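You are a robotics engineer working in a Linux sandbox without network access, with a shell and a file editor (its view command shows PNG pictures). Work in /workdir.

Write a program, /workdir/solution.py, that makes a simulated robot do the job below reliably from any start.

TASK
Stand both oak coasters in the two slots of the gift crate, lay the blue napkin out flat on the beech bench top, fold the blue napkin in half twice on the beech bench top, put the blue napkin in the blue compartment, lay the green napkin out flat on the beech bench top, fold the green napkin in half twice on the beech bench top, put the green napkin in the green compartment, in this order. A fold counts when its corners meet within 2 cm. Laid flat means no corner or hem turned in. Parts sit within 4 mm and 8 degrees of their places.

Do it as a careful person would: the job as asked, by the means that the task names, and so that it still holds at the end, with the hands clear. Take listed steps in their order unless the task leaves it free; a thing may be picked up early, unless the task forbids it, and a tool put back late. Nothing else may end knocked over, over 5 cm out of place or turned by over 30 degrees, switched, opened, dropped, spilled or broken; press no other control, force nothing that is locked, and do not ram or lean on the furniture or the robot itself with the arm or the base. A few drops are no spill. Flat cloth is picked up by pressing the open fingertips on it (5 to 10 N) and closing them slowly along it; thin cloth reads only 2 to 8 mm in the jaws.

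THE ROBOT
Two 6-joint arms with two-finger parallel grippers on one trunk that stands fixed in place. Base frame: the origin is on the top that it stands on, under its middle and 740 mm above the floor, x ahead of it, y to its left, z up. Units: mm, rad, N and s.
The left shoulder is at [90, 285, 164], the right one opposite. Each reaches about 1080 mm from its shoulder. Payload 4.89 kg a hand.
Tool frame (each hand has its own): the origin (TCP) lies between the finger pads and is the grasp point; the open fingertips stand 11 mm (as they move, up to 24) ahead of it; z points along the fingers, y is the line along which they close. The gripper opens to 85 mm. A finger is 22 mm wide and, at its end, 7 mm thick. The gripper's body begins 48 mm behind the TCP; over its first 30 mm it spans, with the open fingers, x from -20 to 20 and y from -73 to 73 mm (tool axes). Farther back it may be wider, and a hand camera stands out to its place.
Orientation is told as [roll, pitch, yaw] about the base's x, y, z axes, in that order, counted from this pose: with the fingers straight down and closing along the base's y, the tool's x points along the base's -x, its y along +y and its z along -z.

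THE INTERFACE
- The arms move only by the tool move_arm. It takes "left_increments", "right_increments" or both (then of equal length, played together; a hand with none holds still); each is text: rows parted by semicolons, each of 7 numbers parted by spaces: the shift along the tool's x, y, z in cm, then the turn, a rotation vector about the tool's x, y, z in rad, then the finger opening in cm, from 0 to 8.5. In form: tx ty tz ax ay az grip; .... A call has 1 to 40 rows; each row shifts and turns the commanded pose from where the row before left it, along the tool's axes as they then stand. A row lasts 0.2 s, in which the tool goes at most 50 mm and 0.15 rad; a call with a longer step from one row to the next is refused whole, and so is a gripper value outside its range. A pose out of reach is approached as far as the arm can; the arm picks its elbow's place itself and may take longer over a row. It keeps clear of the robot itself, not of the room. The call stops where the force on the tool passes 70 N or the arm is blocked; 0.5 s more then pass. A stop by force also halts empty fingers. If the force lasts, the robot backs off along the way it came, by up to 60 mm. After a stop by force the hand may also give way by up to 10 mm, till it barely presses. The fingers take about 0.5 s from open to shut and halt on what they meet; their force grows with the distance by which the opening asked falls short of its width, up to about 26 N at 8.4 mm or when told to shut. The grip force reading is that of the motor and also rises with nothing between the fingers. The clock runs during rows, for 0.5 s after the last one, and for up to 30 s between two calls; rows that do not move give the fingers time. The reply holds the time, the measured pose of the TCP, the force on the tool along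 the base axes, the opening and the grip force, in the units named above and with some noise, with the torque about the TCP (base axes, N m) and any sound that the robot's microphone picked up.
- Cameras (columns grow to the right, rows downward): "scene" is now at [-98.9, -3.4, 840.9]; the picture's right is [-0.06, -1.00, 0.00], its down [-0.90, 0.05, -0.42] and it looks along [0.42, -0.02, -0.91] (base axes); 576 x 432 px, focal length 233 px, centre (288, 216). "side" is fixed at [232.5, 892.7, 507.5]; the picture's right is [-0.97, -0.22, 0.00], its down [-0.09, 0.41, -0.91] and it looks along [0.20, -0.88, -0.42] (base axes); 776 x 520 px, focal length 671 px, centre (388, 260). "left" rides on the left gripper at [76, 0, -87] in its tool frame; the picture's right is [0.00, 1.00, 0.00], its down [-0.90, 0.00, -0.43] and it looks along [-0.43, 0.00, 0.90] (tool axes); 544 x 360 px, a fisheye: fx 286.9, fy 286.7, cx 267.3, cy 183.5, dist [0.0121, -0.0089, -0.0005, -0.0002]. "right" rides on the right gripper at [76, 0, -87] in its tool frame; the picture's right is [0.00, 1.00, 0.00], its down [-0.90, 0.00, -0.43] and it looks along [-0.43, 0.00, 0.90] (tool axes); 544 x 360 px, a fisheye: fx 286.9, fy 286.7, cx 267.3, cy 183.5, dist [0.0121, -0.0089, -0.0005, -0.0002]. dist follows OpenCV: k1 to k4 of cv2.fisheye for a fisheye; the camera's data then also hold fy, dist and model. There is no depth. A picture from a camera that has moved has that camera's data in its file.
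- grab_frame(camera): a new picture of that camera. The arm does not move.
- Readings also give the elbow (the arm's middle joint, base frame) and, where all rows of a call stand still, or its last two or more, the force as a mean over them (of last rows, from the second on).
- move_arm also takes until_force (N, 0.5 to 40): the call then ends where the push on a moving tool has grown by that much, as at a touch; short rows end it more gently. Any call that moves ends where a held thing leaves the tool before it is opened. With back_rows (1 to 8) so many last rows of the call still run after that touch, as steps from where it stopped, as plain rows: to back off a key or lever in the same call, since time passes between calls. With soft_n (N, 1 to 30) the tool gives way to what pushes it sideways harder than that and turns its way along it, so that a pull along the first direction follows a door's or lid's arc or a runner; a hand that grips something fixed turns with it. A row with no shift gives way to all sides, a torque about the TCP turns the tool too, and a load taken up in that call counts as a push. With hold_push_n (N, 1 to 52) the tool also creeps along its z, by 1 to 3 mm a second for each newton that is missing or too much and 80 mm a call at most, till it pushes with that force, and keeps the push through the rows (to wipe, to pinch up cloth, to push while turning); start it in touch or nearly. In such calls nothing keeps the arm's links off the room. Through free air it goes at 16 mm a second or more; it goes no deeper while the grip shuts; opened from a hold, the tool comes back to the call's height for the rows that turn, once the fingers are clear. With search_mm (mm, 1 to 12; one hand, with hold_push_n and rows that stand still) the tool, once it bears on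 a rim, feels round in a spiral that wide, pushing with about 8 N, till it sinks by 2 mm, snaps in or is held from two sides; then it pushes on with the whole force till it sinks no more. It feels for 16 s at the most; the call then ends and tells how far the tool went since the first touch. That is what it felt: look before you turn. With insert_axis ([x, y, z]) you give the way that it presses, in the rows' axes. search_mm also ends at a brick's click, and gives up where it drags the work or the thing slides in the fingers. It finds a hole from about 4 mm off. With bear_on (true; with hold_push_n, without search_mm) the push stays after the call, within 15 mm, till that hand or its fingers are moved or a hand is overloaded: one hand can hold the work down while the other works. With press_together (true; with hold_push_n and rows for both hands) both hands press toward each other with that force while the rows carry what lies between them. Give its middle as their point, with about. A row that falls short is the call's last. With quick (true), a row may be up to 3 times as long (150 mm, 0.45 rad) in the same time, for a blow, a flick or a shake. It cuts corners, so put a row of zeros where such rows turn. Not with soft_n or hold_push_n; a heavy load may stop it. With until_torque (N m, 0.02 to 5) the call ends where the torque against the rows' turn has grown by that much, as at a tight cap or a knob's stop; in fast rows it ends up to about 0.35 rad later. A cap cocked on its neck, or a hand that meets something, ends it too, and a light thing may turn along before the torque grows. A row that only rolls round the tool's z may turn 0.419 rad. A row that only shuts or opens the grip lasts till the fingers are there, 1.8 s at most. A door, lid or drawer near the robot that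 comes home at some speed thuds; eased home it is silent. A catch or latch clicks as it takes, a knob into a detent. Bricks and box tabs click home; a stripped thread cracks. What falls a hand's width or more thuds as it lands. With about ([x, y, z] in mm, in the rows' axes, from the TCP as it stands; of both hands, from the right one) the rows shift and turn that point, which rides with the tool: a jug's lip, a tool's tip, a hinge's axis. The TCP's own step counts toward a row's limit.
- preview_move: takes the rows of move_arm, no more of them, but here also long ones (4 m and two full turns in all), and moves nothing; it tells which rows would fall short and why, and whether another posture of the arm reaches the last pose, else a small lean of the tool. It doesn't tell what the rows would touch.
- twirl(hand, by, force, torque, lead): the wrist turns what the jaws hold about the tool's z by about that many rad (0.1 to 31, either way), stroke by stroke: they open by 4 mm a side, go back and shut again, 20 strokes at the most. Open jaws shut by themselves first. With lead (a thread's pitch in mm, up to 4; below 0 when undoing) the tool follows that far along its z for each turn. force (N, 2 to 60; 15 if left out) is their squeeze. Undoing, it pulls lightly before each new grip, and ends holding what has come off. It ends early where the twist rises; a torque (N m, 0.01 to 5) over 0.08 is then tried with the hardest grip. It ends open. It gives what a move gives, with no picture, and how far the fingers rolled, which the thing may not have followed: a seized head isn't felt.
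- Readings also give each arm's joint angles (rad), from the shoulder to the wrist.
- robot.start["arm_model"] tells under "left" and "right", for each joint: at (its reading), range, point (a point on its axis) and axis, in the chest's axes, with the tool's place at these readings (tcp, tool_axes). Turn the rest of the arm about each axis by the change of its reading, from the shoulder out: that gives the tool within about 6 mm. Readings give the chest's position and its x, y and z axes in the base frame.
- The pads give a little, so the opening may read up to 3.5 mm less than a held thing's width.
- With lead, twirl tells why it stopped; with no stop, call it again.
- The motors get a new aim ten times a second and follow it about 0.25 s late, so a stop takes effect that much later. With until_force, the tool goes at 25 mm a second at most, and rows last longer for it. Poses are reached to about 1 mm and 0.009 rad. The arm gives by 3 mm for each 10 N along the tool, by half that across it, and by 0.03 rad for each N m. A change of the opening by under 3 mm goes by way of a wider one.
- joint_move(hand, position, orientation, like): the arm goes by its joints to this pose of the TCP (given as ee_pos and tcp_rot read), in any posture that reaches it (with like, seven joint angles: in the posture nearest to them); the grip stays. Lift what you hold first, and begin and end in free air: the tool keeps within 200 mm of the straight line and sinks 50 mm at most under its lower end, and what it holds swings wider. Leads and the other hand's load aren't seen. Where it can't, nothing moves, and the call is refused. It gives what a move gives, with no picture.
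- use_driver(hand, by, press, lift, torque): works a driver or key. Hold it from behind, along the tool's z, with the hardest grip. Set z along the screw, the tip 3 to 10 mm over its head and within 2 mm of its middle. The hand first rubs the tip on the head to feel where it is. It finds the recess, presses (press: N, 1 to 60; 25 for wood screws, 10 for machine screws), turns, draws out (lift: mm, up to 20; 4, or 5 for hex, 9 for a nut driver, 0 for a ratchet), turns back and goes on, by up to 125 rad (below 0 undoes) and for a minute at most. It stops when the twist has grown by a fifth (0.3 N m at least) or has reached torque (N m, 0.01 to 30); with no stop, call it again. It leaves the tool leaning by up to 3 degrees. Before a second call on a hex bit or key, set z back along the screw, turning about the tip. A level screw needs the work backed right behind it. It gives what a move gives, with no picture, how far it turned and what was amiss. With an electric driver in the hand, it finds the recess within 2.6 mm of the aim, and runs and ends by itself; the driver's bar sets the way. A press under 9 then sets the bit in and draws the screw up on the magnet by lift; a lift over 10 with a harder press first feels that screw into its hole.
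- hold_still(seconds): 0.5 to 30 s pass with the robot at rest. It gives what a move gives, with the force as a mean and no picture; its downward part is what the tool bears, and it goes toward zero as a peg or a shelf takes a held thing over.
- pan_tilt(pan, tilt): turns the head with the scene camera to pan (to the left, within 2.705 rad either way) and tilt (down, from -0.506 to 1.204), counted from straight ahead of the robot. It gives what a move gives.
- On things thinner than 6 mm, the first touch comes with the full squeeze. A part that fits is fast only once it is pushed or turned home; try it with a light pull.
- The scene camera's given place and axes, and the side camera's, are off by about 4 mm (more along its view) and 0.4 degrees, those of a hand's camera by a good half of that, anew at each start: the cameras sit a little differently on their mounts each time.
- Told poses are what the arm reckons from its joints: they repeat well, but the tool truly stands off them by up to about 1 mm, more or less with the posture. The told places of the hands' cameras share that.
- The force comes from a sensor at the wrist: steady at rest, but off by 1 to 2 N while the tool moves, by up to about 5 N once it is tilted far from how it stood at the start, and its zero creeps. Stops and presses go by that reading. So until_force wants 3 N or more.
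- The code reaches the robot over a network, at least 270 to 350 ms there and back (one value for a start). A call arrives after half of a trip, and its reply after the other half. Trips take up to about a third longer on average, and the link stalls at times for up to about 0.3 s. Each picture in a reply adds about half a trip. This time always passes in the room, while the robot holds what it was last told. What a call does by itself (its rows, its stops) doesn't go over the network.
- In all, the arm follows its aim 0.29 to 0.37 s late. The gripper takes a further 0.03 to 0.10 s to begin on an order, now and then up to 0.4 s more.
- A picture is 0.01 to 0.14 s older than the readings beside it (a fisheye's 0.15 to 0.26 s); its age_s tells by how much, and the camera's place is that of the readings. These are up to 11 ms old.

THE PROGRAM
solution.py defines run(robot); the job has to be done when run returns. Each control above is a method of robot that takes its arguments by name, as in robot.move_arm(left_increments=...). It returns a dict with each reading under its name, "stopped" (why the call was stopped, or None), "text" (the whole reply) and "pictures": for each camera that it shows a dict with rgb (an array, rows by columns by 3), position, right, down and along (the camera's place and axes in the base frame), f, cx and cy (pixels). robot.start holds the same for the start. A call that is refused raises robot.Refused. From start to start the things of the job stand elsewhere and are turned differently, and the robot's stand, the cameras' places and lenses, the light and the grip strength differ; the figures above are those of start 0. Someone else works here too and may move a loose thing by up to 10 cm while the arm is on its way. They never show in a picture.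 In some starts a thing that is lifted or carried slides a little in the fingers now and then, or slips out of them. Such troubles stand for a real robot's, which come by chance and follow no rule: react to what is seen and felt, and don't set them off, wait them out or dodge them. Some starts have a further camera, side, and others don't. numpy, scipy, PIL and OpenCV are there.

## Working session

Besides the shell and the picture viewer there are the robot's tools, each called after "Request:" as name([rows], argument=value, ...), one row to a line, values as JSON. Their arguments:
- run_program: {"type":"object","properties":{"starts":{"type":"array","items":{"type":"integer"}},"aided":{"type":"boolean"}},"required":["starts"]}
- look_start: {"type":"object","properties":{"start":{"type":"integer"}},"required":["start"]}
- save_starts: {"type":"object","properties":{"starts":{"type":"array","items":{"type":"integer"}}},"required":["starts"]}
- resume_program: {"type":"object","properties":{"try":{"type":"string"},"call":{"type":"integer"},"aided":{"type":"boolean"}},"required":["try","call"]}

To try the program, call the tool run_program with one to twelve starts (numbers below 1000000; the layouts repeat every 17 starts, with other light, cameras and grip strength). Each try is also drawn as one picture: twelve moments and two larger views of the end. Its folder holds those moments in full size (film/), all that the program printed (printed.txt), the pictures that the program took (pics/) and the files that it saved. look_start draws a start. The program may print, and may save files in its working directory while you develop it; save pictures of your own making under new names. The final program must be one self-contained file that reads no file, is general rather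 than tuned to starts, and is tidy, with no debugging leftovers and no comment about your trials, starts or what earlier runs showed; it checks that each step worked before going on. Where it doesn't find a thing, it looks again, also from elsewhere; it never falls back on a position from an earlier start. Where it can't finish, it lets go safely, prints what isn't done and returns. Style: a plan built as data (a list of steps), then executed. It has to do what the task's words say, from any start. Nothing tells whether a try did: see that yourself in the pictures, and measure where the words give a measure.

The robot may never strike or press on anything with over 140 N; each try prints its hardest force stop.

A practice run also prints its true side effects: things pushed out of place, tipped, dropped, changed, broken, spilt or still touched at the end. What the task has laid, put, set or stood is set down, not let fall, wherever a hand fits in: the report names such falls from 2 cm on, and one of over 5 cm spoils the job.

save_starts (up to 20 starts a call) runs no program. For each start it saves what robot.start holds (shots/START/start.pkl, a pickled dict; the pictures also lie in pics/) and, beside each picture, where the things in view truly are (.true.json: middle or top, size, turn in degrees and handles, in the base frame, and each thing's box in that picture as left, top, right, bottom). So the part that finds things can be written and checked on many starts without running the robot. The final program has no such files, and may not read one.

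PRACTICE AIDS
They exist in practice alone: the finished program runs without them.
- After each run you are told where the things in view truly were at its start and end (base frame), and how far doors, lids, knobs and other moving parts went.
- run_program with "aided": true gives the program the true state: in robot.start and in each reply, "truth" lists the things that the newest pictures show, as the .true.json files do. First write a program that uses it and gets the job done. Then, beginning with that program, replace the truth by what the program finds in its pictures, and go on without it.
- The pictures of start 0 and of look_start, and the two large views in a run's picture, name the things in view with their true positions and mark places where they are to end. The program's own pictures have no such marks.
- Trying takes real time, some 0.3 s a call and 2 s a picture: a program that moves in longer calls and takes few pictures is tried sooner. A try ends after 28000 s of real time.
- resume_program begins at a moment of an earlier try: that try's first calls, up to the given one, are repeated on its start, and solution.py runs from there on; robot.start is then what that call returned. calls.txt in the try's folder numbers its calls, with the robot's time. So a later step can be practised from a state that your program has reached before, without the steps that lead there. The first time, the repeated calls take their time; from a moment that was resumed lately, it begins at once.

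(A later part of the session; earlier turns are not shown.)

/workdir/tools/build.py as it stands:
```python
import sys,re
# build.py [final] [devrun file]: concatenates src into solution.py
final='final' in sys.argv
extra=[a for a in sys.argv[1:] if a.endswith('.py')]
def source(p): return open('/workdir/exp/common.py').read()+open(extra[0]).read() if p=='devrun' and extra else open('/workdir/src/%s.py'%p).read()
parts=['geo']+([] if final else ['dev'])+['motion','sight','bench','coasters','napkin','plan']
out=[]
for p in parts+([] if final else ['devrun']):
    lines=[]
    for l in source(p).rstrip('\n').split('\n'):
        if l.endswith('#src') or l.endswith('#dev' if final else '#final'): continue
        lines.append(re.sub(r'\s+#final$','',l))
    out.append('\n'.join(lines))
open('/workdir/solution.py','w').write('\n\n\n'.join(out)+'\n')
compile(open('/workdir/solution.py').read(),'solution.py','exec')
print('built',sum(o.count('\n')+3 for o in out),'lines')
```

View /workdir/view/b.png

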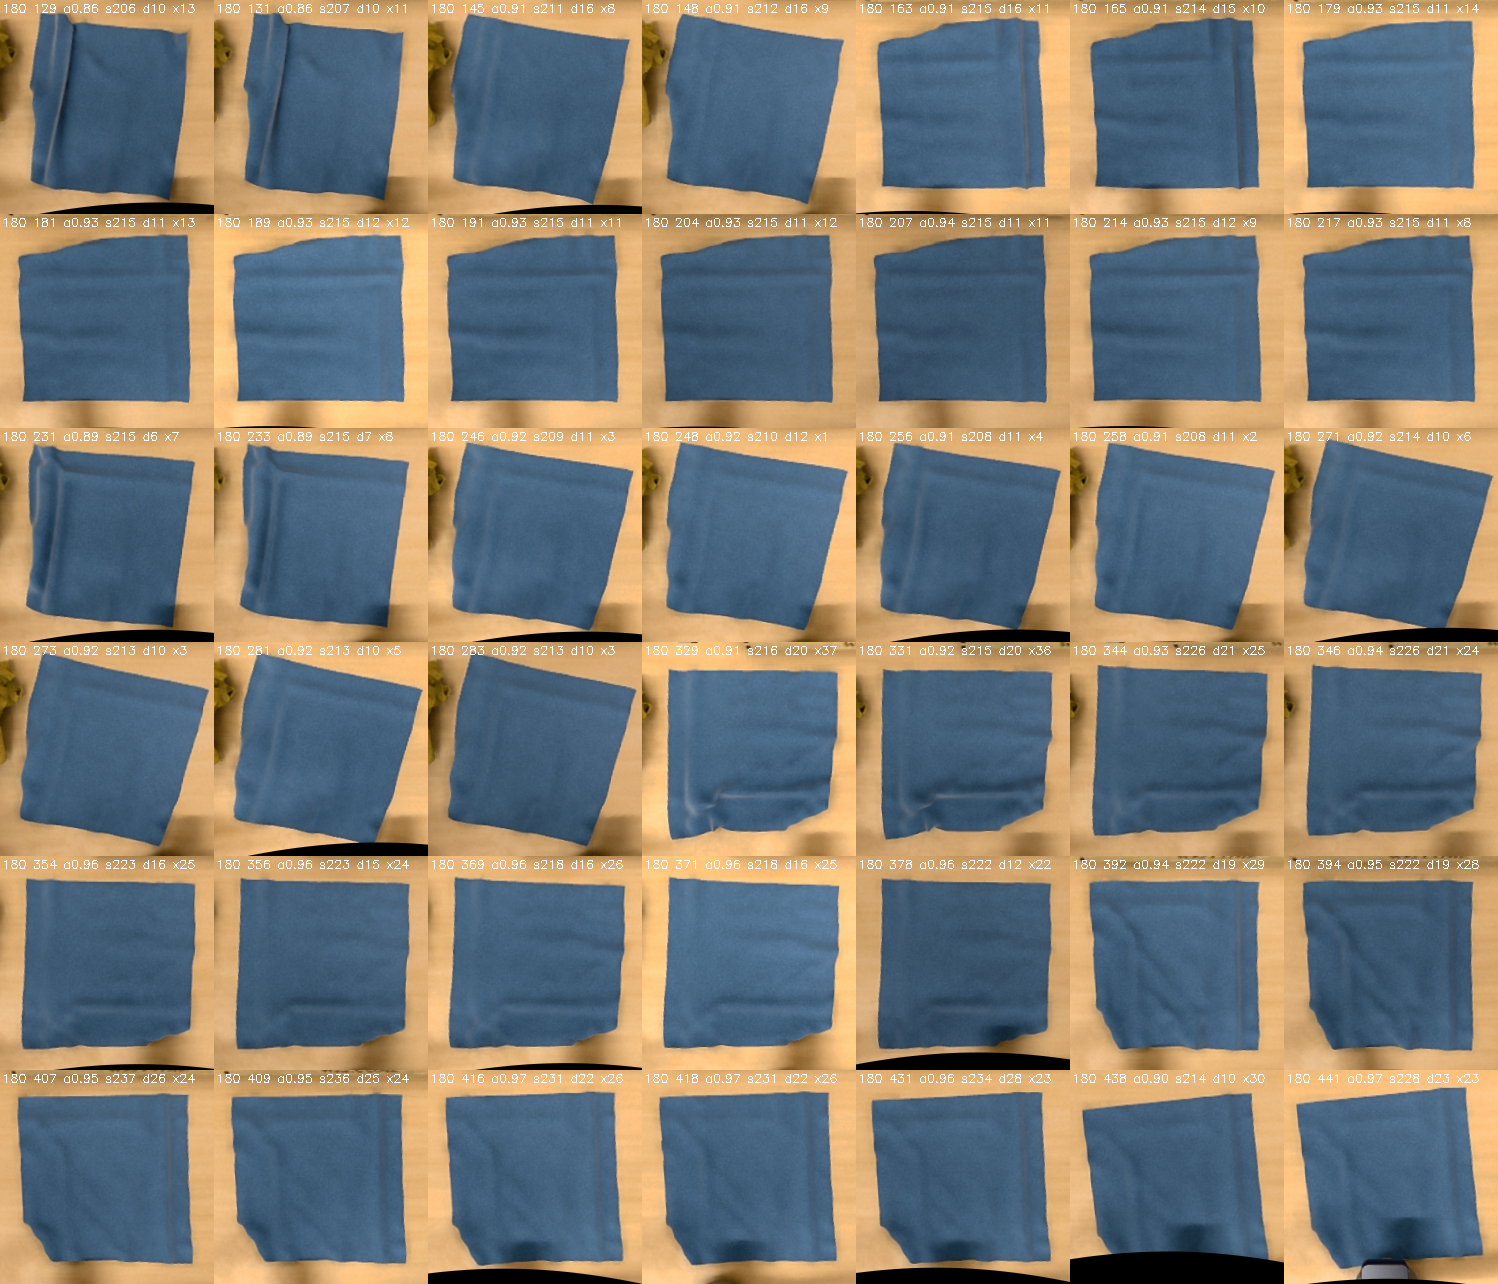

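View /workdir/view/a.png

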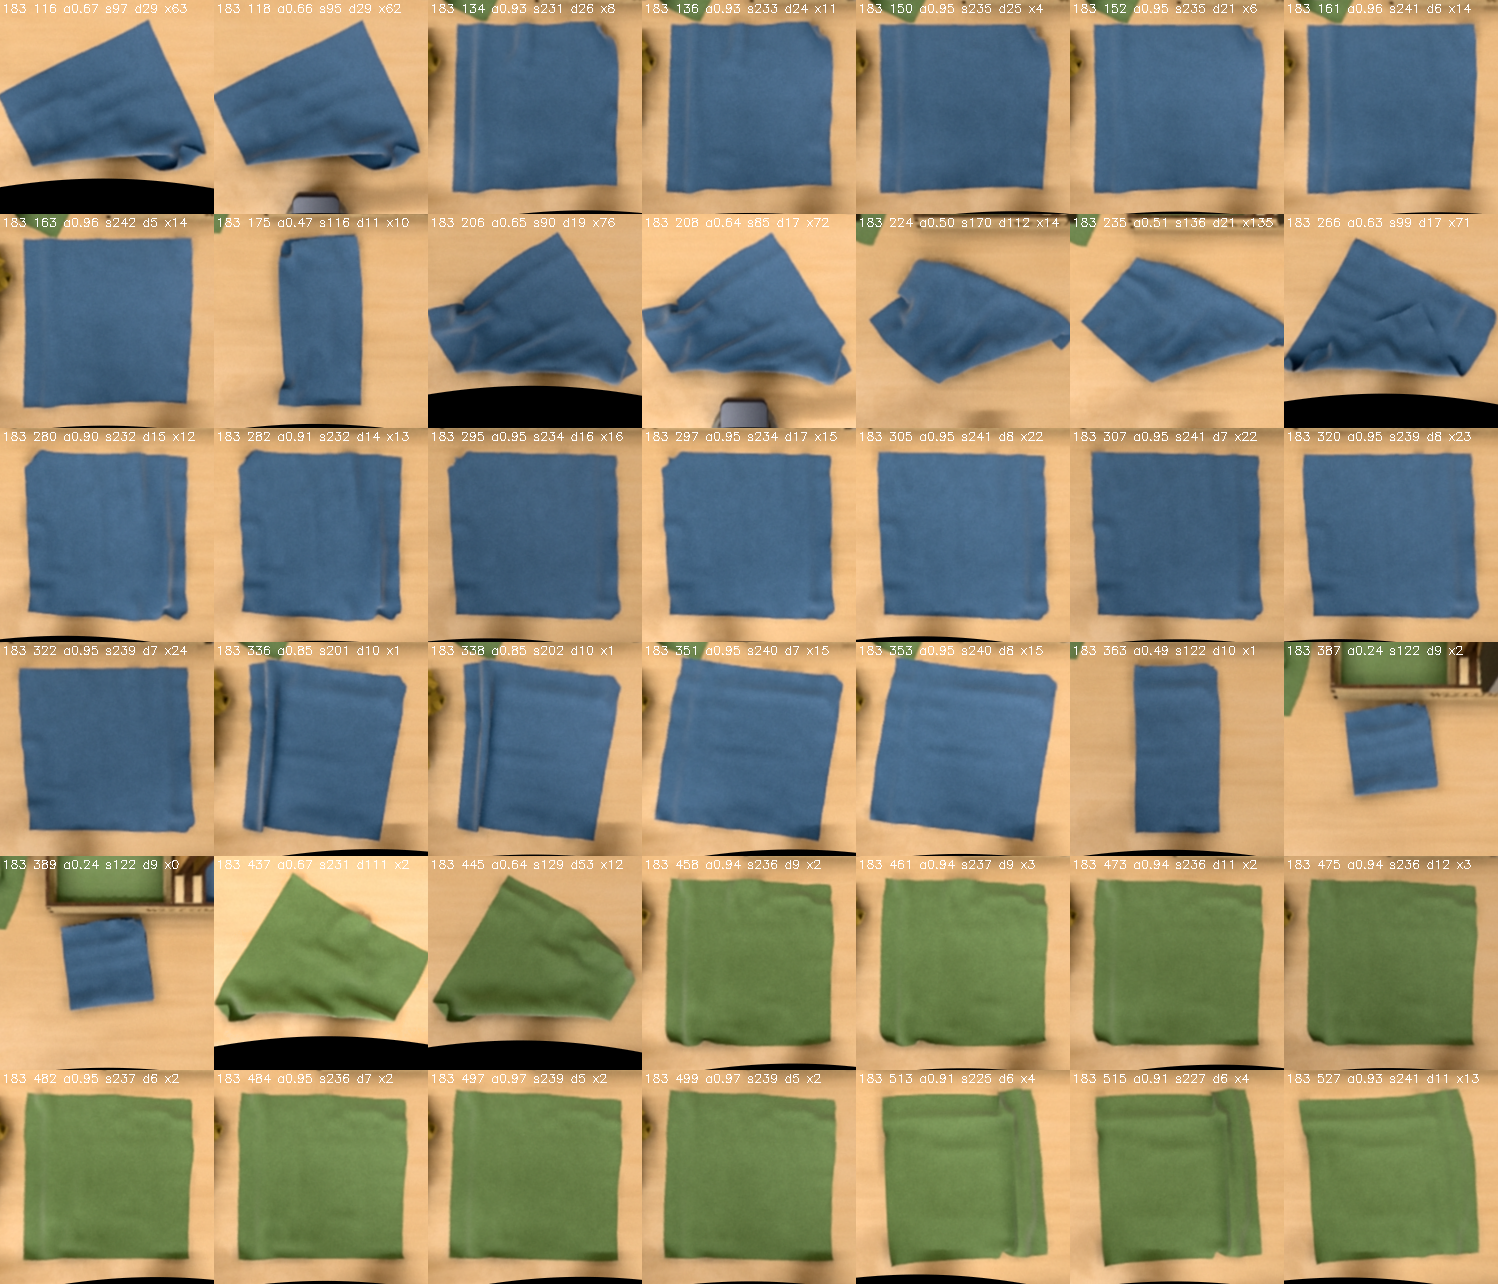

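```bash
cd /workdir && cmp solution.py src_old/solution_062.py && echo same && grep -n "PATIENCE" solution.py src/*.py && wc -l solution.py && sed -n '1,400p' src/plan.py
```

```text
same
solution.py:1498:PATIENCE = 1900.0  # seconds after which no further attempt is begun
solution.py:1541:            elif tries_left[index] <= 0 or arms.reply["t"] > PATIENCE:
src/devrun.py:4:    global PATIENCE
src/devrun.py:6:    if aided: PATIENCE = 840
src/plan.py:5:PATIENCE = 1900.0  # seconds after which no further attempt is begun
src/plan.py:51:            elif tries_left[index] <= 0 or arms.reply["t"] > PATIENCE:
1556 solution.py
from coasters import *  #src
from napkin import *  #src
# ---------------------------------------------------------------- the plan

PATIENCE = 1900.0  # seconds after which no further attempt is begun

# act is repeated until done tells so, at most tries times. Should ready no longer hold, the plan goes back by so many steps.
Step = namedtuple("Step", "text act done tries ready back", defaults=[lambda: True, 0])


def make_plan(bench, coasters, moves):
    plan = [Step("find the crate", bench.check_camera, lambda: bench.camera_checked, 3)]
    for name, slot in (("right", -SLOT_Y), ("left", SLOT_Y)):
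        plan.append(Step(f"stand a coaster in the {name} slot",
                         partial(coasters.stand, slot), partial(coasters.stands_in, slot), 5))
    plan.append(Step("look the bench over", bench.note_backgrounds, lambda: len(bench.backdrops) == len(HANDS), 3))
    for colour in ("blue", "green"):
        napkin, name = Napkin(moves, colour), f"the {colour} napkin"
        plan += [Step(f"lay {name} out flat", napkin.open_up, napkin.is_flat, 70),
                 Step(f"fold {name} in half", napkin.fold_once, napkin.is_halved, 8, napkin.is_flat, 1),
                 Step(f"fold {name} in half again", napkin.fold_again, napkin.is_quartered, 10, napkin.is_halved, 2),
                 Step(f"put {name} in its compartment", napkin.stow, napkin.is_stowed, 6, napkin.is_quartered, 3)]
    return plan


def let_go(arms, coasters, moves):
    """Sets down whatever is still held and takes both hands aside."""
    for _ in range(3):
        try:
            coasters.put_back()
            moves.set_down()
            return arms.park()
        except (Trouble, arms.robot.Refused) as trouble:
            print("While letting go:", trouble)
            log("LETGO", trouble)  #dev


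def run(robot):
    arms = Arms(robot)
    bench = Bench(arms)
    coasters, moves = Coasters(bench), ClothMoves(bench)
    plan = make_plan(bench, coasters, moves)
    index, tries_left = 0, [step.tries for step in plan]
    index = dev_start(arms, bench, plan)  #dev
    while index < len(plan):
        step = plan[index]
        try:
            if step.done():
                log("DONE", step.text, "t", arms.reply["t"], "call", CALLS[0])  #dev
                index += 1
            elif tries_left[index] <= 0 or arms.reply["t"] > PATIENCE:
                break
            elif not step.ready():
                log("BACK from", step.text, "call", CALLS[0])  #dev
                index -= step.back
            else:
                log("ACT", step.text, "t", arms.reply["t"], "call", CALLS[0])  #dev
                print(f"{arms.reply['t']:.0f} s: {step.text}")  #final
                step.act()
                tries_left[index] -= 1
        except (Trouble, robot.Refused) as trouble:
            print(f"Trouble at '{step.text}': {trouble}")  #final
            log("TROUBLE", step.text, trouble)  #dev
            let_go(arms, coasters, moves)
            tries_left[index] -= 1
            if tries_left[index] < 0:
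                break
    let_go(arms, coasters, moves)
    print("Not done: " + "; ".join(step.text for step in plan[index:]) if index < len(plan) else "All done.")
    log("END", index, "t", arms.reply["t"])  #dev
```

```bash
cd /workdir && sed -i 's/^PATIENCE = 1900.0/PATIENCE = 5000.0/' src/plan.py && python3 tools/build.py final && python3 -c "import solution; print(solution.PATIENCE, callable(solution.run))" ; diff solution.py src_old/solution_062.py
```

```text
built 1558 lines
5000.0 True
1498c1498
< PATIENCE = 5000.0  # seconds after which no further attempt is begun
---
> PATIENCE = 1900.0  # seconds after which no further attempt is begun
```

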